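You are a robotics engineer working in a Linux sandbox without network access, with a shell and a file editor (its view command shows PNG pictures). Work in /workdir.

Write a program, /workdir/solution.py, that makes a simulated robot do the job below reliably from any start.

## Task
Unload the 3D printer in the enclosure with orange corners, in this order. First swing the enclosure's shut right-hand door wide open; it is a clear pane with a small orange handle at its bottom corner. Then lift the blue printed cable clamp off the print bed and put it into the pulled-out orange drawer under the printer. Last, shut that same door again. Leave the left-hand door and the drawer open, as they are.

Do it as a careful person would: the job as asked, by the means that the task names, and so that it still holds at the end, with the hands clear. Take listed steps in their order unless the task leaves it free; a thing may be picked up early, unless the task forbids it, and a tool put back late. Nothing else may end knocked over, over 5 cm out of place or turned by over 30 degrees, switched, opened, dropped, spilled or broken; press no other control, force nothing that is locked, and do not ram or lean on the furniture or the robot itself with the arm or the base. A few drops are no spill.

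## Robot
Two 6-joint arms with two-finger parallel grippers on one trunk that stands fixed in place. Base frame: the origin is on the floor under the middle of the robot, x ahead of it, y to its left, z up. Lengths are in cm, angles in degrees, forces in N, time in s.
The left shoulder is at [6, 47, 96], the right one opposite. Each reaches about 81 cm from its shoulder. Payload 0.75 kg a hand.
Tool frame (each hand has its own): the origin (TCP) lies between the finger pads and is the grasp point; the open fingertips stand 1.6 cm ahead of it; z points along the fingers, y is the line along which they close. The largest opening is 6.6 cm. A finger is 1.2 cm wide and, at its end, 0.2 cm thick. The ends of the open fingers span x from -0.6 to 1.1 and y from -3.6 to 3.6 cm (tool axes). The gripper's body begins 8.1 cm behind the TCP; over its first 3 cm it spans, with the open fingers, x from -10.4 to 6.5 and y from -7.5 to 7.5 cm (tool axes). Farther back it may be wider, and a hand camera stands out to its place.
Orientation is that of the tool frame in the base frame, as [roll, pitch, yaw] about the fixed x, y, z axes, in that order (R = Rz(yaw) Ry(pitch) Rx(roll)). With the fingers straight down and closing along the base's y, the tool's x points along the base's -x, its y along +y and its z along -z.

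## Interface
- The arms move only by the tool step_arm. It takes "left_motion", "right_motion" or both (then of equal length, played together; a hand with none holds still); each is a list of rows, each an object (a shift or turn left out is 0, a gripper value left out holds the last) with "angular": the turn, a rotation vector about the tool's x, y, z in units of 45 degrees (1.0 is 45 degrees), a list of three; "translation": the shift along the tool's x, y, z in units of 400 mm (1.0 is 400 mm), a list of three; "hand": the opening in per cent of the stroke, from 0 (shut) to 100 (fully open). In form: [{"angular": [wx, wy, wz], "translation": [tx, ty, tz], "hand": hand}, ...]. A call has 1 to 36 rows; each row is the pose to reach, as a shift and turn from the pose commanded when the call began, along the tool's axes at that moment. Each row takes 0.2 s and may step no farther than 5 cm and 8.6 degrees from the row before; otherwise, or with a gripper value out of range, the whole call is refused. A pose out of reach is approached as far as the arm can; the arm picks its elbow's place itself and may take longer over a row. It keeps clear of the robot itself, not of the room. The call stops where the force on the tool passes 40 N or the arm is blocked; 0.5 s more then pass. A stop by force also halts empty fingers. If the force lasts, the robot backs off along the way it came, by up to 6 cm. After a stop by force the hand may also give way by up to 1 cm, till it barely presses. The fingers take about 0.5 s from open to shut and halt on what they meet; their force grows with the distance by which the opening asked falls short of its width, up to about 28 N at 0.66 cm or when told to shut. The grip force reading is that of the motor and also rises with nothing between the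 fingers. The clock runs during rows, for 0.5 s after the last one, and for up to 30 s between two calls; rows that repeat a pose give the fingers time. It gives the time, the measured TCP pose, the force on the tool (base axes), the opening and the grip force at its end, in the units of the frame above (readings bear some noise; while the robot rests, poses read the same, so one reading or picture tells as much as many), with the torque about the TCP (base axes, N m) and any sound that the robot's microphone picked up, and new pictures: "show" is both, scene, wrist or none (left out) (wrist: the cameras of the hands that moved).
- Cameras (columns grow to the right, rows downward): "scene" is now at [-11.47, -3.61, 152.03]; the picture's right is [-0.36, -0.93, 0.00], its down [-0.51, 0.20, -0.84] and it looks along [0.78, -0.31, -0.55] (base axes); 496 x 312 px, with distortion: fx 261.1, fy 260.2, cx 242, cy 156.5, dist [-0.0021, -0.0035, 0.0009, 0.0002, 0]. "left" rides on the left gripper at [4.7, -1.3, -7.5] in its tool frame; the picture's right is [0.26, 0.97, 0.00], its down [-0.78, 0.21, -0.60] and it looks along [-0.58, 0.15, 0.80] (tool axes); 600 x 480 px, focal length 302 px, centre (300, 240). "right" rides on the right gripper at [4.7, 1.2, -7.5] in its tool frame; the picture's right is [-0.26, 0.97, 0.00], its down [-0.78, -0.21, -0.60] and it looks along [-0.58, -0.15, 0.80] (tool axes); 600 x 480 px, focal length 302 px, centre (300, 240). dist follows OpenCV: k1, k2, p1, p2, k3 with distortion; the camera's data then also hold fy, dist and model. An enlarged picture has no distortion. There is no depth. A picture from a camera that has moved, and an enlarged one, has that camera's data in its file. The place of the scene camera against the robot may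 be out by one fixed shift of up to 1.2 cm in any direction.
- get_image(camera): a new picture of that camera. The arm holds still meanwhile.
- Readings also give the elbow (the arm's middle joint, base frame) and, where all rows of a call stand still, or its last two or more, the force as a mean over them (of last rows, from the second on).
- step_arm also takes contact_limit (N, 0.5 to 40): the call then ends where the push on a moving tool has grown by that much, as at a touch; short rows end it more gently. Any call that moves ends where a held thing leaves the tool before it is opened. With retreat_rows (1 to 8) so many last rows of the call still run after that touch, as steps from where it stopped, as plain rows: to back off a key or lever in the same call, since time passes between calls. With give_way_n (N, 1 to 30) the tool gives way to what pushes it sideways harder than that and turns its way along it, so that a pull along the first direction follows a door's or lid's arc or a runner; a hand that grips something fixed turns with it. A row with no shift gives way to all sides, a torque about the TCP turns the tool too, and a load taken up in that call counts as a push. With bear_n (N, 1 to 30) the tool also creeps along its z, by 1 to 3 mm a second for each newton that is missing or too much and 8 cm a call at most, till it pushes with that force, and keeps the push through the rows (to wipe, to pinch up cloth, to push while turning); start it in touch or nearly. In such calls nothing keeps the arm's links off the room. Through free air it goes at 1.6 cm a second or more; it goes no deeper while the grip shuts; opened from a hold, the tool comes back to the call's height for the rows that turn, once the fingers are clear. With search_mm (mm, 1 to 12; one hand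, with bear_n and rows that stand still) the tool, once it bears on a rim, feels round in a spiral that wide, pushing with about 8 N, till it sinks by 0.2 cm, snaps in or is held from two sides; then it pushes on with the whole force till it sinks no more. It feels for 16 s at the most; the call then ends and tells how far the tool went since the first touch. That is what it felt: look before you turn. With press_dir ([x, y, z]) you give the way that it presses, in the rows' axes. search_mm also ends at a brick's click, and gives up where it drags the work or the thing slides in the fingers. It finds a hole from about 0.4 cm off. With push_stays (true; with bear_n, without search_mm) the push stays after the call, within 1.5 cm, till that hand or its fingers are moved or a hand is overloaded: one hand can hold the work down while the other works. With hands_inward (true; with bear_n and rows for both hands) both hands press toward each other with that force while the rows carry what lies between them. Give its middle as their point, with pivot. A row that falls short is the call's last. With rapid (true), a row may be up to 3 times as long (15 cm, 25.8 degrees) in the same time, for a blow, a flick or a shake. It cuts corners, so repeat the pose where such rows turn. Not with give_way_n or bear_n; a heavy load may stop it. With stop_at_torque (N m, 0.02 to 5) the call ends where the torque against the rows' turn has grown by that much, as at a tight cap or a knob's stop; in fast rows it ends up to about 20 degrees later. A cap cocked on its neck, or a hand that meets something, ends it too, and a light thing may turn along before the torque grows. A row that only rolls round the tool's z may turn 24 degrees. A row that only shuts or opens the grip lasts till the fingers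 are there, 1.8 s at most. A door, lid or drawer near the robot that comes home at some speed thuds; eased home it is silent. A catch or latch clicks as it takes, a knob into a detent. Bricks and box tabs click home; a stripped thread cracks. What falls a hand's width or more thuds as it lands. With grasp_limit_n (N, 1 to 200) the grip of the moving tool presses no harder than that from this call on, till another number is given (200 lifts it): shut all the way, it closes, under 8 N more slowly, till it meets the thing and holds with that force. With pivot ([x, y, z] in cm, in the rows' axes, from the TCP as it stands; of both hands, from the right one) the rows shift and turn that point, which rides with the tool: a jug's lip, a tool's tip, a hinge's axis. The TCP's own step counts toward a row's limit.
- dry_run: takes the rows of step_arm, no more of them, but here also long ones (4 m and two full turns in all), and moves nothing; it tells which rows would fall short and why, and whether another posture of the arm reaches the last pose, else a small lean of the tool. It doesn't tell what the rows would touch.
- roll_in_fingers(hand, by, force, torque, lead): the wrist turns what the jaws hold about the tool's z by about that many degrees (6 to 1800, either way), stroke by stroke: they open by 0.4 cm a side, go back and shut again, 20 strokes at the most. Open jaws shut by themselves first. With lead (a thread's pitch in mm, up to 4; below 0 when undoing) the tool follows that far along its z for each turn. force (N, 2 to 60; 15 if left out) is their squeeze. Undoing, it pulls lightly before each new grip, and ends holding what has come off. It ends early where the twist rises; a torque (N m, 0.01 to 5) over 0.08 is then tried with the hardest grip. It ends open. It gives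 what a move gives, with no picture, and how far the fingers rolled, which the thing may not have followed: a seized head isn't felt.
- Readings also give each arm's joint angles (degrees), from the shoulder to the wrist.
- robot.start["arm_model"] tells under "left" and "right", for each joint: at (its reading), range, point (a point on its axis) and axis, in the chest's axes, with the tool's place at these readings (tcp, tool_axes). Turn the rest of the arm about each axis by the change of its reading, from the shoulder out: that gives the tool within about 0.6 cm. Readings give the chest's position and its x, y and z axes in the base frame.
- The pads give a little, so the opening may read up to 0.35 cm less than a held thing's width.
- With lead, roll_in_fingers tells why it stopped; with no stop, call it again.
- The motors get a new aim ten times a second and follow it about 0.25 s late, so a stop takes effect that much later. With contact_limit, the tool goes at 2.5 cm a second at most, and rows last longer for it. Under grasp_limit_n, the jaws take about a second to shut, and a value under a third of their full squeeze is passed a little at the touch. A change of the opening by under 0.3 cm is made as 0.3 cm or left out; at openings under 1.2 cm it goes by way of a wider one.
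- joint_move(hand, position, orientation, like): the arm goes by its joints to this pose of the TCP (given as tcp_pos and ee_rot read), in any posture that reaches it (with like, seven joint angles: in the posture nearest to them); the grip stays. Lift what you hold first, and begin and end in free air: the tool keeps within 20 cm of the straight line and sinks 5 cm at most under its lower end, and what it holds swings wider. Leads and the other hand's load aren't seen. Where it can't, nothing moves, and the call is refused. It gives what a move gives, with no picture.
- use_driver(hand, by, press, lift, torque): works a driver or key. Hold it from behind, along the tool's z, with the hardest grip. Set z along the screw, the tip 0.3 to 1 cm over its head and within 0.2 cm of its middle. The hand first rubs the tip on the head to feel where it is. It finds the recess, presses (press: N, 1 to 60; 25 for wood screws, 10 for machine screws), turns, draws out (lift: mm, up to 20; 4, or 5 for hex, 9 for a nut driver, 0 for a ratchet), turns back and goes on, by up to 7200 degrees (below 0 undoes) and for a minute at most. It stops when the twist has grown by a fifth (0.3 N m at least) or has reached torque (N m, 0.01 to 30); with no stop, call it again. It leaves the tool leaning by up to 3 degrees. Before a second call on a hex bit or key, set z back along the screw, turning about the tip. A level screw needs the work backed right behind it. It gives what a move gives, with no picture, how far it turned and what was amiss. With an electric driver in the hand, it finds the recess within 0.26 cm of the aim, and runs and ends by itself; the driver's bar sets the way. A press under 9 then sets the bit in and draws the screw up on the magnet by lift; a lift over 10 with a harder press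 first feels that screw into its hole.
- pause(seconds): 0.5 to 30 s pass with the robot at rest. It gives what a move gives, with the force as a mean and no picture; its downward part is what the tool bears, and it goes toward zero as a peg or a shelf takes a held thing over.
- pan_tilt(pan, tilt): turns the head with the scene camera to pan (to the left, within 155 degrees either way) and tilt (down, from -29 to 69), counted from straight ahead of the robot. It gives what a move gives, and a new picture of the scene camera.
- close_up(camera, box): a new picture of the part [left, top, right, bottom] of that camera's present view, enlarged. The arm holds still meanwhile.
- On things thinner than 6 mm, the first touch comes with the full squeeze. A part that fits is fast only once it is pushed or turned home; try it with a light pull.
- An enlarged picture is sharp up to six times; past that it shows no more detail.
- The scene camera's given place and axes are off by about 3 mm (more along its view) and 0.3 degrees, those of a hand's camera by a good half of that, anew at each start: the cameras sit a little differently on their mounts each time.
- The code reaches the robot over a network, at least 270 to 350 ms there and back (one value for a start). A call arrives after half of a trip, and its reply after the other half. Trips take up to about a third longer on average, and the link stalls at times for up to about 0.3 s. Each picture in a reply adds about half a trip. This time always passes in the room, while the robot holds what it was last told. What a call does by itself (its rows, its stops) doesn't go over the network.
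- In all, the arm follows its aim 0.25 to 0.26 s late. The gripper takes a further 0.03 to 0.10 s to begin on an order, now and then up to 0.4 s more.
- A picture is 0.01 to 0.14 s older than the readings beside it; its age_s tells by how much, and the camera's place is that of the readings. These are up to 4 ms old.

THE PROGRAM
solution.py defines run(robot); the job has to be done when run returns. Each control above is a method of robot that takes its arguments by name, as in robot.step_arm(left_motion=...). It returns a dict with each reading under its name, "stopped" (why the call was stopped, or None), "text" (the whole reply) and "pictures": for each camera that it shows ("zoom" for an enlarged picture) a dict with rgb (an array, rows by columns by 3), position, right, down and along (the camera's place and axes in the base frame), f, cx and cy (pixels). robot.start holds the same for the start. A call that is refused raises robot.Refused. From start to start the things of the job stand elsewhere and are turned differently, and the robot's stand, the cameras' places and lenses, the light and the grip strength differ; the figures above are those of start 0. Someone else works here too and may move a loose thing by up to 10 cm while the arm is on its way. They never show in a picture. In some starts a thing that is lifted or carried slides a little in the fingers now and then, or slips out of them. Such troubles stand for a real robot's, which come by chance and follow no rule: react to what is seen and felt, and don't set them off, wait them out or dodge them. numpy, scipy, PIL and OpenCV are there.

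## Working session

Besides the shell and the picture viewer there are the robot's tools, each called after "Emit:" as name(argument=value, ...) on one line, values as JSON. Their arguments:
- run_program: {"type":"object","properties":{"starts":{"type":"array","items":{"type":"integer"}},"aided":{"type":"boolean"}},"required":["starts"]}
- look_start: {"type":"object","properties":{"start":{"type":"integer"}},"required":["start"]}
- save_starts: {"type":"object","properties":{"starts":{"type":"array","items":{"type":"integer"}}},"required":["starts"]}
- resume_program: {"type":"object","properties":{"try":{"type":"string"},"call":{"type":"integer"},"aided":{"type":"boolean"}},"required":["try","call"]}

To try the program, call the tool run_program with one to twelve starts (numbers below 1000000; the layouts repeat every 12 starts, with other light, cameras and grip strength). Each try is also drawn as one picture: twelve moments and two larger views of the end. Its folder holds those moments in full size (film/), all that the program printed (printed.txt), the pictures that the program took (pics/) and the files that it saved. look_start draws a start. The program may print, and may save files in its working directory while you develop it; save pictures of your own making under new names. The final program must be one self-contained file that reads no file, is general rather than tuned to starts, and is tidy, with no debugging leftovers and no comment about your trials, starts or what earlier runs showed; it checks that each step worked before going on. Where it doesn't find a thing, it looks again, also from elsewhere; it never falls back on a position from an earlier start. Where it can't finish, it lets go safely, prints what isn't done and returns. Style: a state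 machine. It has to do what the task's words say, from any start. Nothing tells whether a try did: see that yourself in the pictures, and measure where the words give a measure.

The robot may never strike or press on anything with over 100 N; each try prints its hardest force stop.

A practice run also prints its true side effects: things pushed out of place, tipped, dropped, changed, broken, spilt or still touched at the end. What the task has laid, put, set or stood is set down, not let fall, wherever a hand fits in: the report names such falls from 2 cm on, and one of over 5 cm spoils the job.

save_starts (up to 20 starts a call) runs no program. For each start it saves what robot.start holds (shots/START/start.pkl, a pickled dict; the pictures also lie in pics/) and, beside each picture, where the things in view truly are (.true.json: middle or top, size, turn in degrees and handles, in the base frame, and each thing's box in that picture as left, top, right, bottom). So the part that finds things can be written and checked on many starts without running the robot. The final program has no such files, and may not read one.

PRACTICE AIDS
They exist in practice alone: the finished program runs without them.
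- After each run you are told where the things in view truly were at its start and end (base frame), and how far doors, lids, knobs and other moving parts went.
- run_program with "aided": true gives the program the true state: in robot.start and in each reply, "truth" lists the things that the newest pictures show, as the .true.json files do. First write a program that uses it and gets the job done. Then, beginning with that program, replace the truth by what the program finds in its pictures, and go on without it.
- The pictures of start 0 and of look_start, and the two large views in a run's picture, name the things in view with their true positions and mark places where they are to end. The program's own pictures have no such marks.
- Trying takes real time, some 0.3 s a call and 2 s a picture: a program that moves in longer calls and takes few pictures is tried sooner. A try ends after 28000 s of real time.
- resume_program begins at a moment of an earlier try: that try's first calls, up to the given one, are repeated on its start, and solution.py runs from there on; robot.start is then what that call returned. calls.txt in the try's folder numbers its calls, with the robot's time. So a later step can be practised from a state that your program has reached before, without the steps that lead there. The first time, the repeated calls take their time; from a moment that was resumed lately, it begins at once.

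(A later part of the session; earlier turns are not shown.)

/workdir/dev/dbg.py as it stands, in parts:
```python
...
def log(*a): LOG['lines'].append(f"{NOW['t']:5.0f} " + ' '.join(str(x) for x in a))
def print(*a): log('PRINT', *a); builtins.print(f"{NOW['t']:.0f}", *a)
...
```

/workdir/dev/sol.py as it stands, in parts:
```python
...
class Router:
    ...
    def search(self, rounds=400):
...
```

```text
truly, at the start (base frame, cm): orange enclosure right door middle [44.4, -13.9, 114.6], turned to 0.0 degrees (shut 0.0, open 130.0); blue cable clamp middle [58.7, -2.8, 100.5], turned -90.0 degrees; orange tool drawer middle [40.3, -12.4, 84.0], slid to 13.0 (shut 0.0, open 16.0); orange enclosure left door middle [34.1, 22.4, 114.6], turned to 105.0 degrees (shut 0.0, open 130.0); black enclosure left door middle [39.3, -56.1, 123.0], turned to 99.0 degrees (shut 0.0, open 130.0); orange enclosure power button middle [44.0, 22.7, 97.9], slid to -0.0 (shut 0.0, open 0.3); pink nozzle label middle [51.4, -52.4, 136.6], turned -90.0 degrees; hex key middle [36.0, -12.2, 83.3], turned -86.0 degrees; stubby screwdriver middle [42.5, -12.2, 84.7], turned -95.0 degrees; orange enclosure printer dial middle [47.7, 3.4, 96.9], turned to -50.0 degrees (shut -50.0, open 50.0)
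truly, at the end (base frame, cm): orange enclosure right door middle [44.4, -13.9, 114.6], turned to -0.0 degrees (shut 0.0, open 130.0); blue cable clamp middle [38.7, -15.5, 84.3], turned -143.0 degrees; orange tool drawer middle [40.2, -12.4, 84.0], slid to 13.14 (shut 0.0, open 16.0); black enclosure left door middle [39.3, -56.1, 123.0], turned to 99.0 degrees (shut 0.0, open 130.0); orange enclosure left door middle [34.1, 22.4, 114.6], turned to 105.0 degrees (shut 0.0, open 130.0); black enclosure power button middle [48.6, -55.0, 102.6], slid to -0.0 (shut 0.0, open 0.3); orange enclosure power button middle [44.0, 22.7, 97.9], slid to -0.0 (shut 0.0, open 0.3); black enclosure printer dial middle [51.8, -74.8, 101.4], turned to -50.0 degrees (shut -50.0, open 50.0); print spatula middle [52.3, -51.1, 85.2], turned -90.0 degrees
truly, parts that move: orange enclosure right door turns from 0 (shut) to 130 (open) degrees: 0 at the start, 0 to 130 on the way, -0 at the end; orange tool drawer slides from 0 (shut) to 160 (open) mm: 130 at the start, 130 to 131.4 on the way, 131.4 at the end; orange enclosure left door turns from 0 (shut) to 130 (open) degrees: 105 at the start, 105 to 105 on the way, 105 at the end; black enclosure left door turns from 0 (shut) to 130 (open) degrees: 99 at the start, 99 to 99 on the way, 99 at the end; orange enclosure power button slides from 0 (shut) to 3 (open) mm: -0 at the start, -0 to -0 on the way, -0 at the end; orange enclosure printer dial turns from -50 (shut) to 50 (open) degrees: -50 at the start, -50 to -50 on the way, -50 at the end; black enclosure printer dial turns from -50 (shut) to 50 (open) degrees: -50 at the start, -50 to -50 on the way, -50 at the end; orange enclosure printer stop key slides from 0 (shut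) to 2 (open) mm: -0 at the start, -0 to -0 on the way, -0 at the end
246 Done: the clamp is in the drawer and the door is shut.

start 264: the program ran to its end; ended at 282 s after 99 calls; force stops 0; side effects: none; picture: runs/033_start264/film.png
truly, at the start (base frame, cm): orange enclosure right door middle [54.4, -8.9, 114.6], turned to 0.0 degrees (shut 0.0, open 130.0); blue cable clamp middle [63.0, 4.1, 100.5], turned -105.0 degrees; orange tool drawer middle [50.3, -7.4, 84.0], slid to 13.0 (shut 0.0, open 16.0); orange enclosure left door middle [44.1, 27.4, 114.6], turned to 105.0 degrees (shut 0.0, open 130.0); orange enclosure power button middle [54.0, 27.7, 97.9], slid to -0.0 (shut 0.0, open 0.3); black enclosure left door middle [49.3, -51.1, 123.0], turned to 99.0 degrees (shut 0.0, open 130.0); hex key middle [46.0, -7.2, 83.3], turned -86.0 degrees; stubby screwdriver middle [52.5, -7.2, 84.7], turned -95.0 degrees; orange enclosure printer dial middle [57.7, 8.4, 96.9], turned to -50.0 degrees (shut -50.0, open 50.0); black enclosure power button middle [58.6, -50.0, 102.6], slid to -0.0 (shut 0.0, open 0.3)
truly, at the end (base frame, cm): orange enclosure right door middle [54.4, -8.9, 114.6], turned to -0.0 degrees (shut 0.0, open 130.0); blue cable clamp middle [47.0, -2.9, 84.0], turned -31.0 degrees; orange tool drawer middle [49.9, -7.4, 84.0], slid to 13.42 (shut 0.0, open 16.0); black enclosure left door middle [49.3, -51.1, 123.0], turned to 99.0 degrees (shut 0.0, open 130.0); orange enclosure left door middle [44.1, 27.4, 114.6], turned to 105.0 degrees (shut 0.0, open 130.0); black enclosure power button middle [58.6, -50.0, 102.6], slid to -0.0 (shut 0.0, open 0.3); orange enclosure power button middle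 [54.0, 27.7, 97.9], slid to -0.0 (shut 0.0, open 0.3)
truly, parts that move: orange enclosure right door turns from 0 (shut) to 130 (open) degrees: 0 at the start, 0 to 130 on the way, -0 at the end; orange tool drawer slides from 0 (shut) to 160 (open) mm: 130 at the start, 129.9 to 134.2 on the way, 134.2 at the end; orange enclosure left door turns from 0 (shut) to 130 (open) degrees: 105 at the start, 105 to 105 on the way, 105 at the end; orange enclosure power button slides from 0 (shut) to 3 (open) mm: -0 at the start, -0 to -0 on the way, -0 at the end; black enclosure left door turns from 0 (shut) to 130 (open) degrees: 99 at the start, 99 to 99 on the way, 99 at the end; orange enclosure printer dial turns from -50 (shut) to 50 (open) degrees: -50 at the start, -50 to -50 on the way, -50 at the end; black enclosure power button slides from 0 (shut) to 3 (open) mm: -0 at the start, -0 to -0 on the way, -0 at the end; orange enclosure printer stop key slides from 0 (shut) to 2 (open) mm: -0 at the start, -0 to -0 on the way, -0 at the end
130 Setback in PICK_CLAMP: the clamp is no longer where it was
281 Done: the clamp is in the drawer and the door is shut.

start 265: the program ran to its end; ended at 262 s after 92 calls; force stops 0; side effects: none; picture: runs/033_start265/film.png
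truly, at the start (base frame, cm): orange enclosure right door middle [49.4, 21.1, 114.6], turned to 0.0 degrees (shut 0.0, open 130.0); blue cable clamp middle [63.2, 23.1, 100.5], turned -140.0 degrees; orange tool drawer middle [45.3, 22.6, 84.0], slid to 13.0 (shut 0.0, open 16.0); orange enclosure left door middle [39.1, 57.4, 114.6], turned to 105.0 degrees (shut 0.0, open 130.0); black enclosure right door middle [54.0, -57.0, 123.0], turned to 0.0 degrees (shut 0.0, open 130.0); orange enclosure printer dial middle [52.7, 38.4, 96.9], turned to -50.0 degrees (shut -50.0, open 50.0); orange enclosure printer start key middle [53.6, 26.2, 97.4], slid to -0.0 (shut 0.0, open 0.2); black enclosure left door middle [44.3, -21.1, 123.0], turned to 99.0 degrees (shut 0.0, open 130.0); orange enclosure printer stop key middle [52.1, 26.2, 95.8], slid to -0.0 (shut 0.0, open 0.2); black enclosure printer stop key middle [56.3, -52.0, 100.3], slid to -0.0 (shut 0.0, open 0.2); black enclosure printer dial middle [56.9, -39.8, 101.4], turned to -50.0 degrees (shut -50.0, open 50.0); orange enclosure power button middle [49.0, 57.7, 97.9], slid to -0.0 (shut 0.0, open 0.3); black enclosure printer start key middle [57.8, -52.0, 101.9], slid to -0.0 (shut 0.0, open 0.2); textured steel sheet middle [65.2, 29.9, 99.5], turned -90.0 degrees; hex key middle [41.0, 22.8, 83.3], turned -86.0 degrees; stubby screwdriver middle [47.5, 22.8, 84.7], turned -95.0 degrees
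truly, at the end (base frame, cm): orange enclosure right door middle [49.4, 21.1, 114.6], turned to -0.0 degrees (shut 0.0, open 130.0); blue cable clamp middle [43.4, 23.4, 84.0], turned -160.0 degrees; orange tool drawer middle [45.3, 22.6, 84.0], slid to 13.06 (shut 0.0, open 16.0); orange enclosure left door middle [39.1, 57.4, 114.6], turned to 105.0 degrees (shut 0.0, open 130.0); orange enclosure power button middle [49.0, 57.7, 97.9], slid to -0.0 (shut 0.0, open 0.3); black enclosure right door middle [54.0, -57.0, 123.0], turned to 0.0 degrees (shut 0.0, open 130.0); black enclosure left door middle [44.3, -21.1, 123.0], turned to 99.0 degrees (shut 0.0, open 130.0); orange enclosure printer dial middle [52.7, 38.4, 96.9], turned to -50.0 degrees (shut -50.0, open 50.0); black enclosure printer stop key middle [56.3, -52.0, 100.3], slid to -0.0 (shut 0.0, open 0.2); black enclosure printer dial middle [56.9, -39.8, 101.4], turned to -50.0 degrees (shut -50.0, open 50.0); black enclosure printer start key middle [57.8, -52.0, 101.9], slid to -0.0 (shut 0.0, open 0.2); orange enclosure printer stop key middle [52.1, 26.2, 95.8], slid to -0.0 (shut 0.0, open 0.2); black enclosure power button middle [53.6, -20.0, 102.6], slid to -0.0 (shut 0.0, open 0.3); hex key middle [41.0, 22.8, 83.3], turned -86.0 degrees
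truly, parts that move: orange enclosure right door turns from 0 (shut) to 130 (open) degrees: 0 at the start, 0 to 128.1 on the way, -0 at the end; orange tool drawer slides from 0 (shut) to 160 (open) mm: 130 at the start, 130 to 130.6 on the way, 130.6 at the end; orange enclosure left door turns from 0 (shut) to 130 (open) degrees: 105 at the start, 105 to 105 on the way, 105 at the end; black enclosure right door turns from 0 (shut) to 130 (open) degrees: 0 at the start, 0 to 0 on the way, 0 at the end; orange enclosure printer dial turns from -50 (shut) to 50 (open) degrees: -50 at the start, -50 to -50 on the way, -50 at the end; orange enclosure printer start key slides from 0 (shut) to 2 (open) mm: -0 at the start, -0 to -0 on the way, -0 at the end; black enclosure left door turns from 0 (shut) to 130 (open) degrees: 99 at the start, 99 to 99 on the way, 99 at the end; orange enclosure printer stop key slides from 0 (shut) to 2 (open) mm: -0 at the start, -0 to -0 on the way, -0 at the end
124 Setback in PICK_CLAMP: the clamp is no longer where it was
261 Done: the clamp is in the drawer and the door is shut.

start 266: the program ran to its end; ended at 245 s after 84 calls; force stops 0; side effects: none; picture: runs/033_start266/film.png
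truly, at the start (base frame, cm): orange enclosure right door middle [49.4, -8.9, 114.6], turned to 0.0 degrees (shut 0.0, open 130.0); blue cable clamp middle [58.0, 8.4, 100.5], turned -108.0 degrees; orange tool drawer middle [45.3, -7.4, 84.0], slid to 13.0 (shut 0.0, open 16.0); orange enclosure left door middle [39.1, 27.4, 114.6], turned to 105.0 degrees (shut 0.0, open 130.0); orange enclosure power button middle [49.0, 27.7, 97.9], slid to -0.0 (shut 0.0, open 0.3); black enclosure left door middle [44.3, -51.1, 123.0], turned to 99.0 degrees (shut 0.0, open 130.0); hex key middle [41.0, -7.2, 83.3], turned -86.0 degrees; stubby screwdriver middle [47.5, -7.2, 84.7], turned -95.0 degrees; black enclosure power button middle [53.6, -50.0, 102.6], slid to -0.0 (shut 0.0, open 0.3); pink nozzle label middle [56.4, -47.4, 136.6], turned -90.0 degrees; textured steel sheet middle [65.2, -0.1, 99.5], turned -90.0 degrees
truly, at the end (base frame, cm): orange enclosure right door middle [49.4, -8.9, 114.6], turned to 0.0 degrees (shut 0.0, open 130.0); blue cable clamp middle [42.9, -6.6, 84.0], turned -164.0 degrees; orange tool drawer middle [45.2, -7.4, 84.0], slid to 13.15 (shut 0.0, open 16.0); black enclosure left door middle [44.3, -51.1, 123.0], turned to 99.0 degrees (shut 0.0, open 130.0); orange enclosure left door middle [39.1, 27.4, 114.6], turned to 105.0 degrees (shut 0.0, open 130.0); black enclosure power button middle [53.6, -50.0, 102.6], slid to -0.0 (shut 0.0, open 0.3); orange enclosure power button middle [49.0, 27.7, 97.9], slid to -0.0 (shut 0.0, open 0.3); pink nozzle label middle [56.4, -47.4, 136.6], turned -90.0 degrees; black enclosure printer dial middle [56.8, -69.8, 101.4], turned to -50.0 degrees (shut -50.0, open 50.0)
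truly, parts that move: orange enclosure right door turns from 0 (shut) to 130 (open) degrees: 0 at the start, 0 to 127.5 on the way, 0 at the end; orange tool drawer slides from 0 (shut) to 160 (open) mm: 130 at the start, 130 to 131.5 on the way, 131.5 at the end; orange enclosure left door turns from 0 (shut) to 130 (open) degrees: 105 at the start, 105 to 105 on the way, 105 at the end; orange enclosure power button slides from 0 (shut) to 3 (open) mm: -0 at the start, -0 to -0 on the way, -0 at the end; black enclosure left door turns from 0 (shut) to 130 (open) degrees: 99 at the start, 99 to 99 on the way, 99 at the end; black enclosure power button slides from 0 (shut) to 3 (open) mm: -0 at the start, -0 to -0 on the way, -0 at the end; orange enclosure printer dial turns from -50 (shut) to 50 (open) degrees: -50 at the start, -50 to -50 on the way, -50 at the end; black enclosure printer dial turns from -50 (shut) to 50 (open) degrees: -50 at the start, -50 to -50 on the way, -50 at the end
244 Done: the clamp is in the drawer and the door is shut.

start 267: the program ran to its end; ended at 220 s after 78 calls; force stops 0; side effects: none; picture: runs/033_start267/film.png
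truly, at the start (base frame, cm): orange enclosure right door middle [49.4, -8.9, 114.6], turned to 0.0 degrees (shut 0.0, open 130.0); blue cable clamp middle [58.9, -4.6, 100.5], turned -43.0 degrees; orange tool drawer middle [45.3, -7.4, 84.0], slid to 13.0 (shut 0.0, open 16.0); orange enclosure left door middle [39.1, 27.4, 114.6], turned to 105.0 degrees (shut 0.0, open 130.0); orange enclosure power button middle [49.0, 27.7, 97.9], slid to -0.0 (shut 0.0, open 0.3); black enclosure left door middle [44.3, -51.1, 123.0], turned to 99.0 degrees (shut 0.0, open 130.0); hex key middle [41.0, -7.2, 83.3], turned -86.0 degrees; black enclosure power button middle [53.6, -50.0, 102.6], slid to -0.0 (shut 0.0, open 0.3); pink nozzle label middle [56.4, -47.4, 136.6], turned -90.0 degrees; stubby screwdriver middle [47.5, -7.2, 84.7], turned -95.0 degrees
truly, at the end (base frame, cm): orange enclosure right door middle [49.4, -8.9, 114.6], turned to 0.0 degrees (shut 0.0, open 130.0); blue cable clamp middle [43.0, -3.9, 84.0], turned -26.0 degrees; orange tool drawer middle [45.3, -7.4, 84.0], slid to 13.0 (shut 0.0, open 16.0); orange enclosure left door middle [39.1, 27.4, 114.6], turned to 105.0 degrees (shut 0.0, open 130.0); black enclosure left door middle [44.3, -51.1, 123.0], turned to 99.0 degrees (shut 0.0, open 130.0); black enclosure power button middle [53.6, -50.0, 102.6], slid to -0.0 (shut 0.0, open 0.3); orange enclosure power button middle [49.0, 27.7, 97.9], slid to -0.0 (shut 0.0, open 0.3); pink nozzle label middle [56.4, -47.4, 136.6], turned -90.0 degrees; black enclosure printer dial middle [56.9, -69.8, 101.4], turned to -50.0 degrees (shut -50.0, open 50.0)
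truly, parts that move: orange enclosure right door turns from 0 (shut) to 130 (open) degrees: 0 at the start, 0 to 126.8 on the way, 0 at the end; orange tool drawer slides from 0 (shut) to 160 (open) mm: 130 at the start, 130 to 130 on the way, 130 at the end; orange enclosure left door turns from 0 (shut) to 130 (open) degrees: 105 at the start, 105 to 105 on the way, 105 at the end; orange enclosure power button slides from 0 (shut) to 3 (open) mm: -0 at the start, -0 to -0 on the way, -0 at the end; black enclosure left door turns from 0 (shut) to 130 (open) degrees: 99 at the start, 99 to 99 on the way, 99 at the end; black enclosure power button slides from 0 (shut) to 3 (open) mm: -0 at the start, -0 to -0 on the way, -0 at the end; orange enclosure printer dial turns from -50 (shut) to 50 (open) degrees: -50 at the start, -50 to -50 on the way, -50 at the end; black enclosure printer dial turns from -50 (shut) to 50 (open) degrees: -50 at the start, -50 to -50 on the way, -50 at the end
219 Done: the clamp is in the drawer and the door is shut.

start 268: the program ran to its end; ended at 241 s after 85 calls; force stops 0; side effects: none; picture: runs/033_start268/film.png
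truly, at the start (base frame, cm): orange enclosure right door middle [44.4, 16.1, 114.6], turned to 0.0 degrees (shut 0.0, open 130.0); blue cable clamp middle [61.5, 33.4, 100.5], turned -154.0 degrees; orange tool drawer middle [40.3, 17.6, 84.0], slid to 13.0 (shut 0.0, open 16.0); orange enclosure left door middle [34.1, 52.4, 114.6], turned to 105.0 degrees (shut 0.0, open 130.0); black enclosure left door middle [39.3, -26.1, 123.0], turned to 99.0 degrees (shut 0.0, open 130.0); black enclosure right door middle [49.0, -62.0, 123.0], turned to 0.0 degrees (shut 0.0, open 130.0); black enclosure printer dial middle [51.9, -44.8, 101.4], turned to -50.0 degrees (shut -50.0, open 50.0); orange enclosure printer dial middle [47.7, 33.4, 96.9], turned to -50.0 degrees (shut -50.0, open 50.0); black enclosure printer stop key middle [51.3, -57.0, 100.3], slid to -0.0 (shut 0.0, open 0.2); orange enclosure printer start key middle [48.6, 21.2, 97.4], slid to -0.0 (shut 0.0, open 0.2); orange enclosure printer stop key middle [47.1, 21.2, 95.8], slid to -0.0 (shut 0.0, open 0.2); black enclosure printer start key middle [52.8, -57.0, 101.9], slid to -0.0 (shut 0.0, open 0.2); black enclosure power button middle [48.6, -25.0, 102.6], slid to -0.0 (shut 0.0, open 0.3); orange enclosure power button middle [44.0, 52.7, 97.9], slid to -0.0 (shut 0.0, open 0.3); textured steel sheet middle [60.2, 24.9, 99.5], turned -90.0 degrees; hex key middle [36.0, 17.8, 83.3], turned -86.0 degrees
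truly, at the end (base frame, cm): orange enclosure right door middle [44.4, 16.1, 114.6], turned to -0.0 degrees (shut 0.0, open 130.0); blue cable clamp middle [38.5, 17.4, 84.0], turned -146.0 degrees; orange tool drawer middle [40.3, 17.6, 84.0], slid to 13.0 (shut 0.0, open 16.0); orange enclosure left door middle [34.1, 52.4, 114.6], turned to 105.0 degrees (shut 0.0, open 130.0); orange enclosure power button middle [44.0, 52.7, 97.9], slid to -0.0 (shut 0.0, open 0.3); black enclosure left door middle [39.3, -26.1, 123.0], turned to 99.0 degrees (shut 0.0, open 130.0); black enclosure printer dial middle [51.9, -44.8, 101.4], turned to -50.0 degrees (shut -50.0, open 50.0); orange enclosure printer dial middle [47.7, 33.4, 96.9], turned to -50.0 degrees (shut -50.0, open 50.0); black enclosure right door middle [49.0, -62.0, 123.0], turned to 0.0 degrees (shut 0.0, open 130.0); black enclosure printer stop key middle [51.3, -57.0, 100.3], slid to -0.0 (shut 0.0, open 0.2); black enclosure printer start key middle [52.8, -57.0, 101.9], slid to -0.0 (shut 0.0, open 0.2); black enclosure power button middle [48.6, -25.0, 102.6], slid to -0.0 (shut 0.0, open 0.3); hex key middle [36.0, 17.8, 83.3], turned -86.0 degrees; stubby screwdriver middle [42.5, 17.8, 84.7], turned -95.0 degrees; orange nozzle drawer middle [53.3, 35.5, 84.0], slid to 0.0 (shut 0.0, open 16.0)
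truly, parts that move: orange enclosure right door turns from 0 (shut) to 130 (open) degrees: 0 at the start, 0 to 129.4 on the way, -0 at the end; orange tool drawer slides from 0 (shut) to 160 (open) mm: 130 at the start, 130 to 130 on the way, 130 at the end; orange enclosure left door turns from 0 (shut) to 130 (open) degrees: 105 at the start, 105 to 105 on the way, 105 at the end; black enclosure left door turns from 0 (shut) to 130 (open) degrees: 99 at the start, 99 to 99 on the way, 99 at the end; black enclosure right door turns from 0 (shut) to 130 (open) degrees: 0 at the start, 0 to 0 on the way, 0 at the end; black enclosure printer dial turns from -50 (shut) to 50 (open) degrees: -50 at the start, -50 to -50 on the way, -50 at the end; orange enclosure printer dial turns from -50 (shut) to 50 (open) degrees: -50 at the start, -50 to -50 on the way, -50 at the end; black enclosure printer stop key slides from 0 (shut) to 2 (open) mm: -0 at the start, -0 to -0 on the way, -0 at the end
240 Done: the clamp is in the drawer and the door is shut.

start 269: the program ran to its end; ended at 237 s after 83 calls; force stops 0; side effects: none; picture: runs/033_start269/film.png
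truly, at the start (base frame, cm): orange enclosure right door middle [49.4, -8.9, 114.6], turned to 0.0 degrees (shut 0.0, open 130.0); blue cable clamp middle [55.9, 6.4, 100.5], turned -127.0 degrees; orange tool drawer middle [45.3, -7.4, 84.0], slid to 13.0 (shut 0.0, open 16.0); orange enclosure left door middle [39.1, 27.4, 114.6], turned to 105.0 degrees (shut 0.0, open 130.0); orange enclosure power button middle [49.0, 27.7, 97.9], slid to -0.0 (shut 0.0, open 0.3); black enclosure left door middle [44.3, -51.1, 123.0], turned to 99.0 degrees (shut 0.0, open 130.0); hex key middle [41.0, -7.2, 83.3], turned -86.0 degrees; stubby screwdriver middle [47.5, -7.2, 84.7], turned -95.0 degrees; black enclosure power button middle [53.6, -50.0, 102.6], slid to -0.0 (shut 0.0, open 0.3); orange enclosure printer dial middle [52.7, 8.4, 96.9], turned to -50.0 degrees (shut -50.0, open 50.0); pink nozzle label middle [56.4, -47.4, 136.6], turned -90.0 degrees; textured steel sheet middle [65.2, -0.1, 99.5], turned -90.0 degrees
truly, at the end (base frame, cm): orange enclosure right door middle [49.4, -8.9, 114.6], turned to 0.0 degrees (shut 0.0, open 130.0); blue cable clamp middle [43.3, -8.8, 84.0], turned -162.0 degrees; orange tool drawer middle [45.3, -7.4, 84.0], slid to 13.0 (shut 0.0, open 16.0); black enclosure left door middle [44.3, -51.1, 123.0], turned to 99.0 degrees (shut 0.0, open 130.0); orange enclosure left door middle [39.1, 27.4, 114.6], turned to 105.0 degrees (shut 0.0, open 130.0); black enclosure power button middle [53.6, -50.0, 102.6], slid to -0.0 (shut 0.0, open 0.3); orange enclosure power button middle [49.0, 27.7, 97.9], slid to -0.0 (shut 0.0, open 0.3); black enclosure printer dial middle [56.8, -69.8, 101.4], turned to -50.0 degrees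 (shut -50.0, open 50.0)
truly, parts that move: orange enclosure right door turns from 0 (shut) to 130 (open) degrees: 0 at the start, 0 to 127.2 on the way, 0 at the end; orange tool drawer slides from 0 (shut) to 160 (open) mm: 130 at the start, 130 to 130 on the way, 130 at the end; orange enclosure left door turns from 0 (shut) to 130 (open) degrees: 105 at the start, 105 to 105 on the way, 105 at the end; orange enclosure power button slides from 0 (shut) to 3 (open) mm: -0 at the start, -0 to -0 on the way, -0 at the end; black enclosure left door turns from 0 (shut) to 130 (open) degrees: 99 at the start, 99 to 99 on the way, 99 at the end; black enclosure power button slides from 0 (shut) to 3 (open) mm: -0 at the start, -0 to -0 on the way, -0 at the end; orange enclosure printer dial turns from -50 (shut) to 50 (open) degrees: -50 at the start, -50 to -50 on the way, -50 at the end; black enclosure printer dial turns from -50 (shut) to 50 (open) degrees: -50 at the start, -50 to -50 on the way, -50 at the end
236 Done: the clamp is in the drawer and the door is shut.

start 270: the program ran to its end; ended at 254 s after 88 calls; force stops 2, the hardest at 40 N; side effects: none; picture: runs/033_start270/film.png
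truly, at the start (base frame, cm): orange enclosure right door middle [49.4, -3.9, 114.6], turned to 0.0 degrees (shut 0.0, open 130.0); blue cable clamp middle [60.0, 3.2, 100.5], turned -66.0 degrees; orange tool drawer middle [45.3, -2.4, 84.0], slid to 13.0 (shut 0.0, open 16.0); orange enclosure left door middle [38.9, 31.6, 114.6], turned to 100.7 degrees (shut 0.0, open 130.0); orange enclosure printer stop key middle [52.1, 1.2, 95.8], slid to -0.0 (shut 0.0, open 0.2); orange enclosure printer start key middle [53.6, 1.2, 97.4], slid to -0.0 (shut 0.0, open 0.2); hex key middle [41.0, -2.2, 83.3], turned -86.0 degrees; black enclosure left door middle [44.3, -46.1, 123.0], turned to 99.0 degrees (shut 0.0, open 130.0); stubby screwdriver middle [47.5, -2.2, 84.7], turned -95.0 degrees; orange enclosure printer dial middle [52.7, 13.4, 96.9], turned to -50.0 degrees (shut -50.0, open 50.0); black enclosure power button middle [53.6, -45.0, 102.6], slid to -0.0 (shut 0.0, open 0.3)
truly, at the end (base frame, cm): orange enclosure right door middle [49.4, -3.9, 114.6], turned to -0.0 degrees (shut 0.0, open 130.0); blue cable clamp middle [43.3, 1.4, 84.0], turned -25.0 degrees; orange tool drawer middle [45.3, -2.4, 84.0], slid to 13.0 (shut 0.0, open 16.0); orange enclosure left door middle [38.9, 31.6, 114.6], turned to 100.7 degrees (shut 0.0, open 130.0); black enclosure left door middle [44.3, -46.1, 123.0], turned to 99.0 degrees (shut 0.0, open 130.0); orange enclosure power button middle [49.0, 32.7, 97.9], slid to -0.0 (shut 0.0, open 0.3); black enclosure power button middle [53.6, -45.0, 102.6], slid to -0.0 (shut 0.0, open 0.3); black enclosure printer dial middle [56.8, -64.8, 101.4], turned to -50.0 degrees (shut -50.0, open 50.0); pink nozzle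 label middle [56.4, -42.4, 136.6], turned -90.0 degrees
truly, parts that move: orange enclosure right door turns from 0 (shut) to 130 (open) degrees: 0 at the start, 0 to 126.6 on the way, -0 at the end; orange tool drawer slides from 0 (shut) to 160 (open) mm: 130 at the start, 130 to 130 on the way, 130 at the end; orange enclosure left door turns from 0 (shut) to 130 (open) degrees: 100.7 at the start, 100.7 to 100.7 on the way, 100.7 at the end; orange enclosure printer stop key slides from 0 (shut) to 2 (open) mm: -0 at the start, -0 to -0 on the way, -0 at the end; orange enclosure printer start key slides from 0 (shut) to 2 (open) mm: -0 at the start, -0 to -0 on the way, -0 at the end; black enclosure left door turns from 0 (shut) to 130 (open) degrees: 99 at the start, 99 to 99 on the way, 99 at the end; orange enclosure printer dial turns from -50 (shut) to 50 (open) degrees: -50 at the start, -50 to -50 on the way, -50 at the end; black enclosure power button slides from 0 (shut) to 3 (open) mm: -0 at the start, -0 to -0 on the way, -0 at the end
253 Done: the clamp is in the drawer and the door is shut.

start 271: the program ran to its end; ended at 329 s after 101 calls; force stops 1, the hardest at 40 N; side effects: none; picture: runs/033_start271/film.png
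truly, at the start (base frame, cm): orange enclosure right door middle [49.4, 1.1, 114.6], turned to 0.0 degrees (shut 0.0, open 130.0); blue cable clamp middle [60.2, 11.7, 100.5], turned 26.0 degrees; orange tool drawer middle [45.3, 2.6, 84.0], slid to 13.0 (shut 0.0, open 16.0); orange enclosure left door middle [39.1, 37.4, 114.6], turned to 105.0 degrees (shut 0.0, open 130.0); orange enclosure printer stop key middle [52.1, 6.2, 95.8], slid to -0.0 (shut 0.0, open 0.2); orange enclosure printer start key middle [53.6, 6.2, 97.4], slid to -0.0 (shut 0.0, open 0.2); orange enclosure printer dial middle [52.7, 18.4, 96.9], turned to -50.0 degrees (shut -50.0, open 50.0); black enclosure left door middle [44.3, -41.1, 123.0], turned to 99.0 degrees (shut 0.0, open 130.0); hex key middle [41.0, 2.8, 83.3], turned -86.0 degrees; stubby screwdriver middle [47.5, 2.8, 84.7], turned -95.0 degrees; orange enclosure power button middle [49.0, 37.7, 97.9], slid to -0.0 (shut 0.0, open 0.3); textured steel sheet middle [65.2, 9.9, 99.5], turned -90.0 degrees; orange enclosure print bed middle [66.0, 9.9, 98.9], slid to -15.0 (shut -15.0, open 5.0); pink nozzle label middle [56.4, -37.4, 136.6], turned -90.0 degrees
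truly, at the end (base frame, cm): orange enclosure right door middle [49.4, 1.1, 114.6], turned to -0.0 degrees (shut 0.0, open 130.0); blue cable clamp middle [43.7, 2.3, 84.0], turned 24.0 degrees; orange tool drawer middle [45.0, 2.6, 84.0], slid to 13.3 (shut 0.0, open 16.0); orange enclosure left door middle [39.1, 37.4, 114.6], turned to 105.0 degrees (shut 0.0, open 130.0); black enclosure left door middle [44.3, -41.1, 123.0], turned to 99.0 degrees (shut 0.0, open 130.0); orange enclosure power button middle [49.0, 37.7, 97.9], slid to -0.0 (shut 0.0, open 0.3); black enclosure power button middle [53.6, -40.0, 102.6], slid to -0.0 (shut 0.0, open 0.3); black enclosure printer dial middle [56.9, -59.8, 101.4], turned to -50.0 degrees (shut -50.0, open 50.0); pink nozzle label middle [56.4, -37.4, 136.6], turned -90.0 degrees
truly, parts that move: orange enclosure right door turns from 0 (shut) to 130 (open) degrees: 0 at the start, 0 to 126.4 on the way, -0 at the end; orange tool drawer slides from 0 (shut) to 160 (open) mm: 130 at the start, 130 to 133 on the way, 133 at the end; orange enclosure left door turns from 0 (shut) to 130 (open) degrees: 105 at the start, 105 to 105 on the way, 105 at the end; orange enclosure printer stop key slides from 0 (shut) to 2 (open) mm: -0 at the start, -0 to -0 on the way, -0 at the end; orange enclosure printer start key slides from 0 (shut) to 2 (open) mm: -0 at the start, -0 to -0 on the way, -0 at the end; orange enclosure printer dial turns from -50 (shut) to 50 (open) degrees: -50 at the start, -50 to -50 on the way, -50 at the end; black enclosure left door turns from 0 (shut) to 130 (open) degrees: 99 at the start, 99 to 99 on the way, 99 at the end; orange enclosure power button slides from 0 (shut) to 3 (open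) mm: -0 at the start, -0 to -0 on the way, -0 at the end
329 Done: the clamp is in the drawer and the door is shut.
```

```bash
cd /workdir/dev; ls ../runs | tail -3; python grips.py '033*'; for s in 270 271; do echo "--- $s"; grep -B2 -A2 "STOP" ../runs/033_start$s/log.txt | cut -c1-200; done; echo; grep -h "MOVED" ../runs/033_*/log.txt | grep -v -E "hex key|screwdriver" | sed 's/.*w=/w=/' | cut -c1-140
```

```text
033_start269
033_start270
033_start271
033_start261  l skew    0 dip  56 w [2.39] yawerr   -1 tilt  0 zest 6.68 zmiss  0.05 Fz   7 | ptilt 12 pmiss 0.16
033_start262  l skew    0 dip  56 w [2.43] yawerr   -5 tilt  0 zest 6.70 zmiss  0.07 Fz   5 | ptilt 12 pmiss 0.18
033_start265  l skew    0 dip  56 w [2.38] yawerr    1 tilt  1 zest 6.49 zmiss  0.22 Fz   8 | ptilt  0 pmiss 0.12
033_start268  l skew    0 dip  72 w [2.38] yawerr    0 tilt  1 zest 6.54 zmiss  0.08 Fz   3 | ptilt  0 pmiss 0.06
033_start270  r skew    0 dip  36 w [2.4] yawerr    0 tilt  1 zest 6.72 zmiss -0.03 Fz  -4 | ptilt 32 pmiss 0.52
033_start263  r skew    4 dip  40 w [2.41] yawerr   -1 tilt  4 zest 6.92 zmiss  0.51 Fz   5 | ptilt 24 pmiss 0.63
033_start264  l skew   -4 dip  20 w [2.41] yawerr   28 tilt  1 zest 6.68 zmiss  0.04 Fz  -1 | ptilt 40 pmiss 0.37
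033_start266  l skew   24 dip  24 w [2.48] yawerr  -10 tilt  0 zest 6.94 zmiss -0.06 Fz  -0 | ptilt 36 pmiss 0.19
033_start267  r skew  -24 dip  50 w [2.4] yawerr   -4 tilt  0 zest 6.51 zmiss -0.00 Fz   8 | ptilt 18 pmiss 0.52
033_start271  l skew   24 dip  56 w [2.5] yawerr   12 tilt  0 zest 6.87 zmiss -0.08 Fz   8 | ptilt  0 pmiss 0.69
033_start221  r skew   32 dip  28 w [2.41] yawerr    3 tilt  0 zest 6.67 zmiss  0.17 Fz  -0 | ptilt 40 pmiss 0.58
033_start269  l skew   32 dip  30 w [2.38] yawerr   -1 tilt  1 zest 6.49 zmiss -0.07 Fz   6 | ptilt 30 pmiss 0.66
--- 270
  226   r p=[-4.24 18.91  4.07] miss=[ 0.06 -0.04 -0.34] e=65 up=1 trim=[ 0.01 -0.12 -0.3 ] F=[-10. -22.   2.] w=0.0 T
  231   r p=[-2.47 19.36  4.01] miss=[-0.5   0.13 -0.41] e=56 up=1 trim=[ 0.01 -0.12 -0.3 ] F=[-16. -27.   2.] w=0.0 T
  233 STOP stopped in row 6 (right hand): the force on the tool passed its limit at 40 N (the readings are from after the stop); the commanded pose is now the measured one
  233   r p=[-2.63 19.75  4.  ] miss=[-0.98  0.5  -0.42] e=55 up=1 trim=[0. 0. 0.] F=[-5. -8. -1.] w=0.0 T4.0
  235 STOP stopped in row 4 (right hand): the force on the tool passed its limit at 40 N (the readings are from after the stop); the commanded pose is now the measured one
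  235   r p=[-2.54 19.91  4.04] miss=[-0.9   0.66 -0.38] e=54 up=1 trim=[0. 0. 0.] F=[-4. -6.  1.] w=0.0 T7.0
  237   r p=[-2.25 19.92  4.06] miss=[-0.6   0.67 -0.35] e=54 up=1 trim=[0. 0. 0.] F=[-24. -23.  -3.] w=0.0 T10.0
--- 271
  307   r p=[-4.31 18.66  4.28] miss=[-0.03  0.12 -0.13] e=63 up=1 trim=[-0.1   0.06 -0.16] F=[ -8. -19.   1.] w=0.0 T
  312   r p=[-2.76 19.26  4.2 ] miss=[-0.77  0.44 -0.22] e=54 up=1 trim=[-0.1   0.06 -0.16] F=[-18. -24.   2.] w=0.0 T
  314 STOP stopped in row 5 (right hand): the force on the tool passed its limit at 40 N (the readings are from after the stop); the commanded pose is now the measured one
  314   r p=[-3.07 19.48  4.18] miss=[-1.42  0.64 -0.24] e=54 up=1 trim=[0. 0. 0.] F=[ 4. 10.  0.] w=0.0 T4.0
  316   r p=[-2.69 19.46  4.25] miss=[-1.04  0.62 -0.16] e=53 up=1 trim=[0. 0. 0.] F=[-26. -28.  -0.] w=0.0 T7.0

  162   grip 3.2 -> 3.19  MOVED orange tool drawer 13.0 -> 13.14
  174   grip 3.2 -> 3.19  MOVED orange tool drawer 13.0 -> 13.06
  156   grip 3.2 -> 3.16  MOVED orange tool drawer 13.0 -> 13.15
```

```bash
cd /workdir/dev; for s in 264 265 221; do echo "--- $s"; grep -E "== (PICK|STOW|FIND|RAKE|RECOVER)|grip (3.1|0) |grasp.*score -?[0-9]|place " ../runs/033_start$s/log.txt | cut -c1-120; done; awk '/== STOW/{f=1} /== SWING_BACK/{f=0} f{print}' ../runs/033_start264/log.txt | cut -c1-230
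```

```text
--- 264
   42   grip 0 -> 1.26 
  112 == FIND_CLAMP  TRUE clamp [ 8.6 23.7  7.5] yaw -15 tilt 0 door 128.9
  112 == PICK_CLAMP  TRUE clamp [ 8.6 23.7  7.5] yaw -15 tilt 0 door 128.9
  112   grasp left score 1.1 gap 1.8 skew 8 dip 40
  112   grasp right score -0.3 gap 1.9 skew 40 dip 20
  112   place [ -6.4   12.75  -9.9  -72.  ] score 3.1 gap 1.2 dip 56 tilt 16 cpu 0.7
  130 == RECOVER  TRUE clamp [10.7 14.1  7.5] yaw -20 tilt 0 door 128.9
  147 == FIND_CLAMP  TRUE clamp [10.7 14.1  7.5] yaw -20 tilt 0 door 128.9
  147 == PICK_CLAMP  TRUE clamp [10.7 14.1  7.5] yaw -20 tilt 0 door 128.9
  147   grasp left score 0.4 gap 1.8 skew -4 dip 20
  147   grasp right score 0.4 gap 1.9 skew 24 dip 28
  147   place [-6.4  15.75 -9.9  64.  ] score 2.6 gap 1.4 dip 68 tilt 40 cpu 3.1
  169   grip 0 -> 2.41 
  172 == STOW_CLAMP  TRUE clamp [ 9.2 14.5 11.3] yaw 4 tilt 1 door 128.9
  198 == FIND_CLAMP  TRUE clamp [-7.4 16.7 -9. ] yaw 59 tilt 0 door 128.9
--- 265
   40   grip 0 -> 1.23 
  111 == FIND_CLAMP  TRUE clamp [13.8 12.7  7.5] yaw -50 tilt 0 door 128.1
  111 == PICK_CLAMP  TRUE clamp [13.8 12.7  7.5] yaw -50 tilt 0 door 128.1
  111   grasp left score 1.8 gap 1.8 skew 0 dip 56
  111   place [ -6.38  12.75  -9.9  -72.  ] score 3.6 gap 1.2 dip 56 tilt 0 cpu 2.9
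  124 == RECOVER  TRUE clamp [17.7 21.8  7.5] yaw -54 tilt 0 door 128.1
  134 == FIND_CLAMP  TRUE clamp [17.7 21.8  7.5] yaw -54 tilt 0 door 128.1
  134 == PICK_CLAMP  TRUE clamp [17.7 21.8  7.5] yaw -54 tilt 0 door 128.1
  134   grasp left score 1.8 gap 1.8 skew 0 dip 56
  134   place [ -6.38  12.75  -9.9  -72.  ] score 3.6 gap 1.2 dip 56 tilt 0 cpu 2.5
  157   grip 0 -> 2.38 
  160 == STOW_CLAMP  TRUE clamp [16.9 23.  11.9] yaw -53 tilt 1 door 128.1
  177 == FIND_CLAMP  TRUE clamp [-6. 13. -9.] yaw -70 tilt 0 door 128.1
--- 221
   36   grip 0 -> 1.17 
  105 == FIND_CLAMP  TRUE clamp [ 6.5 26.   7.5] yaw -37 tilt 0 door 128.1
  105 == PICK_CLAMP  TRUE clamp [ 6.5 26.   7.5] yaw -37 tilt 0 door 128.1
  105   grasp left score 0.2 gap 1.8 skew 32 dip 30
  105   grasp right score -1.0 gap 1.9 skew 48 dip 20
  105   place [ -6.31  12.75  -9.9  -72.  ] score 2.7 gap 1.2 dip 56 tilt 26 cpu 0.7
  122 == RECOVER  TRUE clamp [10.8 19.8  7.5] yaw -40 tilt 0 door 128.1
  137 == FIND_CLAMP  TRUE clamp [10.8 19.8  7.5] yaw -40 tilt 0 door 128.1
  137 == PICK_CLAMP  TRUE clamp [10.8 19.8  7.5] yaw -40 tilt 0 door 128.1
  137   grasp left score -0.1 gap 1.8 skew 36 dip 22
  137   grasp right score -0.4 gap 1.9 skew 48 dip 26
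  137   place [ -6.31  12.75  -9.9  -72.  ] score 2.4 gap 1.1 dip 56 tilt 34 cpu 0.8
  159   grip 3.1 -> 3.09 
  164 == FIND_CLAMP  TRUE clamp [12.2 19.8  7.5] yaw -20 tilt 0 door 128.1
  174 == PICK_CLAMP  TRUE clamp [12.2 19.8  7.5] yaw -20 tilt 0 door 128.1
  174   grasp left score 0.0 gap 1.3 skew 16 dip 22
  174   grasp right score 0.1 gap 1.9 skew 32 dip 28
  174   place [-6.31 15.75 -9.9  64.  ] score 2.6 gap 1.4 dip 68 tilt 40 cpu 2.7
  195   grip 0 -> 2.41 
  198 == STOW_CLAMP  TRUE clamp [10.  20.5 11.4] yaw 15 tilt 0 door 128.1
  216 == FIND_CLAMP  TRUE clamp [-6.5 15.7 -9. ] yaw 64 tilt 0 door 128.1
  172 == STOW_CLAMP  TRUE clamp [ 9.2 14.5 11.3] yaw 4 tilt 1 door 128.9
  172   route 12 len 38 gap 2.9 cpu 0.2
  176   r p=[-6.61 15.38  2.39] miss=[-0.07 -0.09  0.21] e=57 up=1 trim=[ 0.07 -0.07 -0.  ] F=[2. 3. 4.] w=2.41 
  176   fit 35 [-0.08  0.1   0.01  0.56 -0.8  -0.38] 84 0.79
  176   calib site [ 54.33 -19.61  92.53   0.07] off [-0.89  0.14  0.11  2.11  1.18 -0.85] mount [ 0.1   0.07 -0.08  0.01  0.1   0.05] chi 19.5
  178   r p=[-6.46 15.4   2.18] miss=[ 0.08 -0.06  0.01] e=58 up=0 trim=[ 0.04 -0.06 -0.01] F=[19. 19.  2.] w=2.41 
  181   r p=[-6.01 14.71 -3.01] miss=[ 0.53 -0.75  0.31] e=65 up=1 trim=[-0.51  0.69 -0.32] F=[ 2. -3. 12.] w=2.41 
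  182   r p=[-6.16 14.69 -4.1 ] miss=[ 0.38 -0.78 -0.78] e=65 up=1 trim=[-0.9   1.47  0.47] F=[-12. -22.   3.] w=2.41 
  184   r p=[-6.23 15.19 -2.82] miss=[ 0.31 -0.28  0.5 ] e=63 up=0 trim=[-1.2   1.76  0.31] F=[ 3. -8. -3.] w=2.41 
  185   r p=[-6.23 15.42 -2.46] miss=[ 0.32 -0.04  0.86] e=63 up=0 trim=[-1.58  1.8  -0.57] F=[  1. -12.   3.] w=2.41 
  190   r p=[-7.95 15.51 -7.38] miss=[-0.57  1.75  0.37] e=73 up=1 trim=[-1.58  1.8  -0.57] F=[14.  9. 13.] w=2.41 T
  193   grip 3.2 -> 3.18  MOVED orange tool drawer 13.0 -> 13.23 MOVED hex key [46.  -7.2 83.3] -> [45.8 -7.2 83.3] MOVED stubby screwdriver [52.5 -7.2 84.7] -> [52.3 -7.2 84.7]
  196   r p=[-9.08 15.71 -1.7 ] miss=[-1.7   1.95 -0.45] e=70 up=0 trim=[ 0.1  -0.14 -0.44] F=[ 1.  3. -8.] w=3.18  MOVED orange tool drawer 13.23 -> 13.42 MOVED hex key [45.8 -7.2 83.3] -> [45.4 -7.2 83.3] MOVED stubby screwdrive
  198   r p=[-7.28 13.72 -1.22] miss=[ 0.1  -0.03  0.04] e=70 up=0 trim=[ 0.   -0.11 -0.47] F=[-3. -1. -8.] w=3.18 
  198 == FIND_CLAMP  TRUE clamp [-7.4 16.7 -9. ] yaw 59 tilt 0 door 128.9
  198   route 11 len 131 gap 3.2 cpu 0.3
  208   r p=[-33.76 -27.59  18.85] miss=[-0.05 -0.22 -0.65] e=117 up=0 trim=[0.07 0.13 0.18] F=[8. 1. 8.] w=3.18 
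  208   sightings 36 [array([-7.43, 16.76, -9.9 ])]
  208   fit 37 [-0.3  -0.16 -0.   -0.   -0.   -1.32] 56 0.44
  208   clamp [-7.43 16.76 -9.9  60.  ] -> [-7.73 16.61 -9.9  58.68] overlap 0.65 -> 0.66  TRUE clamp [-7.4 16.7 -9. ] yaw 59 tilt 0 door 128.9
```

```bash
cd /workdir/dev; cat > h4.py <<'EOF'
import glob,re,sys,numpy as np
num=lambda s:[float(x) for x in re.findall(r'-?\d+\.?\d*',s)]
for f in sorted(sum((glob.glob(f'../runs/{p}/log.txt') for p in sys.argv[1:]),[])):
    L=open(f).read().split('\n')
    for i,l in enumerate(L):
        if '== STOW_CLAMP' not in l: continue
        pl=[x for x in L[:i] if ' place ' in x][-1]
        j=next(k for k in range(i+1,len(L)) if '==' in L[k]); seg=[x for x in L[i:j] if ' p=[' in x]
        T=[k for k,x in enumerate(seg) if re.search(r' T( |$)',x)]
        if not T: continue
        zs=[num(x.split('p=')[1])[2] for x in seg]
        k0=next(k for k in range(len(seg)) if zs[k]<zs[0]-3)
        ms=lambda x:np.round(num(x.split('miss=')[1])[:3],1)
        print(f[8:-8].ljust(13),seg[0].split()[1],np.round(num(pl.split('place')[1])[:4],1)[[0,1,3]],'dip',pl.split('dip')[1][:12],'first',ms(seg[k0]),'n',T[0]-k0,'final',ms(seg[T[0]]))
EOF
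python h4.py '03*'
```

```text
030_start145  l [ -6.4  12.8 -72. ] dip  56 tilt 0 c first [0.  0.1 0.1] n 1 final [ 0.  -0.1  0.1]
030_start205  l [ -6.4  12.8 -72. ] dip  56 tilt 10  first [-0.   0.   0.1] n 1 final [-0.  -0.2  0.2]
030_start206  l [ -6.3  12.8 -72. ] dip  56 tilt 36  first [ 0.1  0.1 -0.2] n 4 final [ 0.1 -0.2  0.9]
030_start207  r [-6.2 15.8 64. ] dip  68 tilt 18  first [ 0.3 -0.3  0. ] n 4 final [-0.2  0.4  0.4]
030_start208  l [-6.2 15.8 64. ] dip  68 tilt 0 c first [ 0.2 -0.   0.1] n 1 final [ 0.1  0.1 -0. ]
030_start209  l [ -6.3  12.8 -72. ] dip  56 tilt 22  first [ 0.3 -0.  -0. ] n 2 final [ 0.1 -0.2  0.6]
030_start210  r [-6.3 15.8 64. ] dip  68 tilt 34  first [ 0.1 -0.   0. ] n 1 final [ 0.2 -0.2  0.6]
030_start212  r [ -6.4  12.  -72. ] dip  56 tilt 16  first [0.  0.1 0.2] n 1 final [ 0.1 -0.1  0.3]
030_start214  l [ -6.4  12.  -64. ] dip  68 tilt 12  first [ 0.1  0.3 -0.1] n 3 final [0.2 0.  0.2]
030_start215  r [ -6.4  12.8 -72. ] dip  56 tilt 18  first [ 0.1 -0.1  0. ] n 1 final [0.  0.2 0.2]
030_start216  l [ -6.4  12.8 -64. ] dip  56 tilt 32  first [0.1 0.1 0. ] n 1 final [ 0.1 -0.   0.9]
031_start211  l [ -6.4  12.8 -72. ] dip  56 tilt 16  first [-0.2 -0.   0.1] n 2 final [-0.  -0.2  0.3]
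031_start212  r [ -6.4  12.  -72. ] dip  56 tilt 16  first [ 0.  -0.   0.1] n 1 final [0.1 0.1 0.3]
031_start218  l [ -6.4  12.8 -72. ] dip  56 tilt 28  first [ 0.   0.1 -0.2] n 4 final [ 0.2 -0.2  0.2]
031_start223  l [ -6.2  12.8 -72. ] dip  56 tilt 0 c first [ 0.  -0.1 -0. ] n 1 final [ 0.  -0.   0.2]
031_start224  r [ -6.3  12.  -72. ] dip  56 tilt 16  first [-0.   0.1 -0.2] n 1 final [ 0.1 -0.   0.7]
031_start228  l [ -6.4  12.8 -72. ] dip  56 tilt 16  first [ 0.  -0.1  0.1] n 1 final [ 0.3 -0.4  1. ]
031_start235  l [ -6.4  12.8 -72. ] dip  56 tilt 0 c first [0.  0.  0.2] n 1 final [-0.1 -0.1 -0. ]
031_start236  r [ -6.4  12.  -72. ] dip  56 tilt 16  first [ 0.1 -0.2 -0.1] n 1 final [0.  0.3 0.4]
032_start211  l [ -6.4  12.8 -72. ] dip  56 tilt 0 c first [-0.1 -0.1  0.1] n 1 final [ 0.  -0.1  0.1]
032_start221  l [ -6.3  12.8 -72. ] dip  56 tilt 32  first [ 0.1  0.1 -0.5] n 3 final [ 0.2 -0.3  1.1]
032_start247  l [ -6.4  12.8 -72. ] dip  56 tilt 12  first [ 0.1 -0.   0.1] n 1 final [ 0.  -0.   0.4]
032_start248  r [ -6.1  12.8 -64. ] dip  68 tilt 12  first [ 0.2 -0.2 -0.1] n 2 final [0.1 0.1 0.2]
032_start259  l [ -6.4  12.8 -72. ] dip  56 tilt 2 c first [-0.1 -0.2 -0.1] n 2 final [ 0.2 -0.   0.4]
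032_start260  r [ -6.4  12.  -72. ] dip  56 tilt 16  first [-0.2  0.  -0.2] n 2 final [0.1 0.1 0.2]
033_start221  r [-6.3 15.8 64. ] dip  68 tilt 40  first [ 0.  -0.1  0.1] n 1 final [-0.1  0.4  0.6]
033_start261  l [-6.3 15.8 64. ] dip  68 tilt 12  first [0.1 0.1 0. ] n 1 final [0.3 0.  0.2]
033_start262  l [ -6.4  12.  -64. ] dip  68 tilt 12  first [-0.1 -0.2 -0.1] n 1 final [ 0.1 -0.   0.2]
033_start263  r [ -5.6   9.  -56. ] dip  64 tilt 24  first [0.3 0.2 0. ] n 2 final [-0.2  0.   0.6]
033_start264  r [-6.4 15.8 64. ] dip  68 tilt 40  first [ 0.5 -0.8  0.3] n 4 final [-0.6  1.8  0.4]
033_start265  l [ -6.4  12.8 -72. ] dip  56 tilt 0 c first [ 0.1 -0.2  0. ] n 1 final [-0.  -0.   0.1]
033_start266  l [ -6.4  12.8 -72. ] dip  60 tilt 36  first [ 0.1  0.2 -0.2] n 4 final [-0.2 -0.   0.2]
033_start267  r [-6.4 15.8 64. ] dip  68 tilt 18  first [ 0.2 -0.2 -0.1] n 1 final [-0.   0.2  0.5]
033_start268  l [ -6.2  12.  -56. ] dip  72 tilt 0 c first [-0.2 -0.1 -0.1] n 1 final [0.  0.1 0.1]
033_start269  l [ -6.5  12.  -72. ] dip  60 tilt 30  first [ 0.1  0.1 -0.6] n 3 final [ 0.  -0.3  0.7]
033_start270  r [-6.4 15.8 64. ] dip  68 tilt 32  first [-0.2  0.   0.1] n 1 final [0.2 0.2 0.5]
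033_start271  l [ -6.4  12.8 -72. ] dip  56 tilt 0 c first [0.3 0.  0.3] n 2 final [ 0.2 -0.2  0.7]
```

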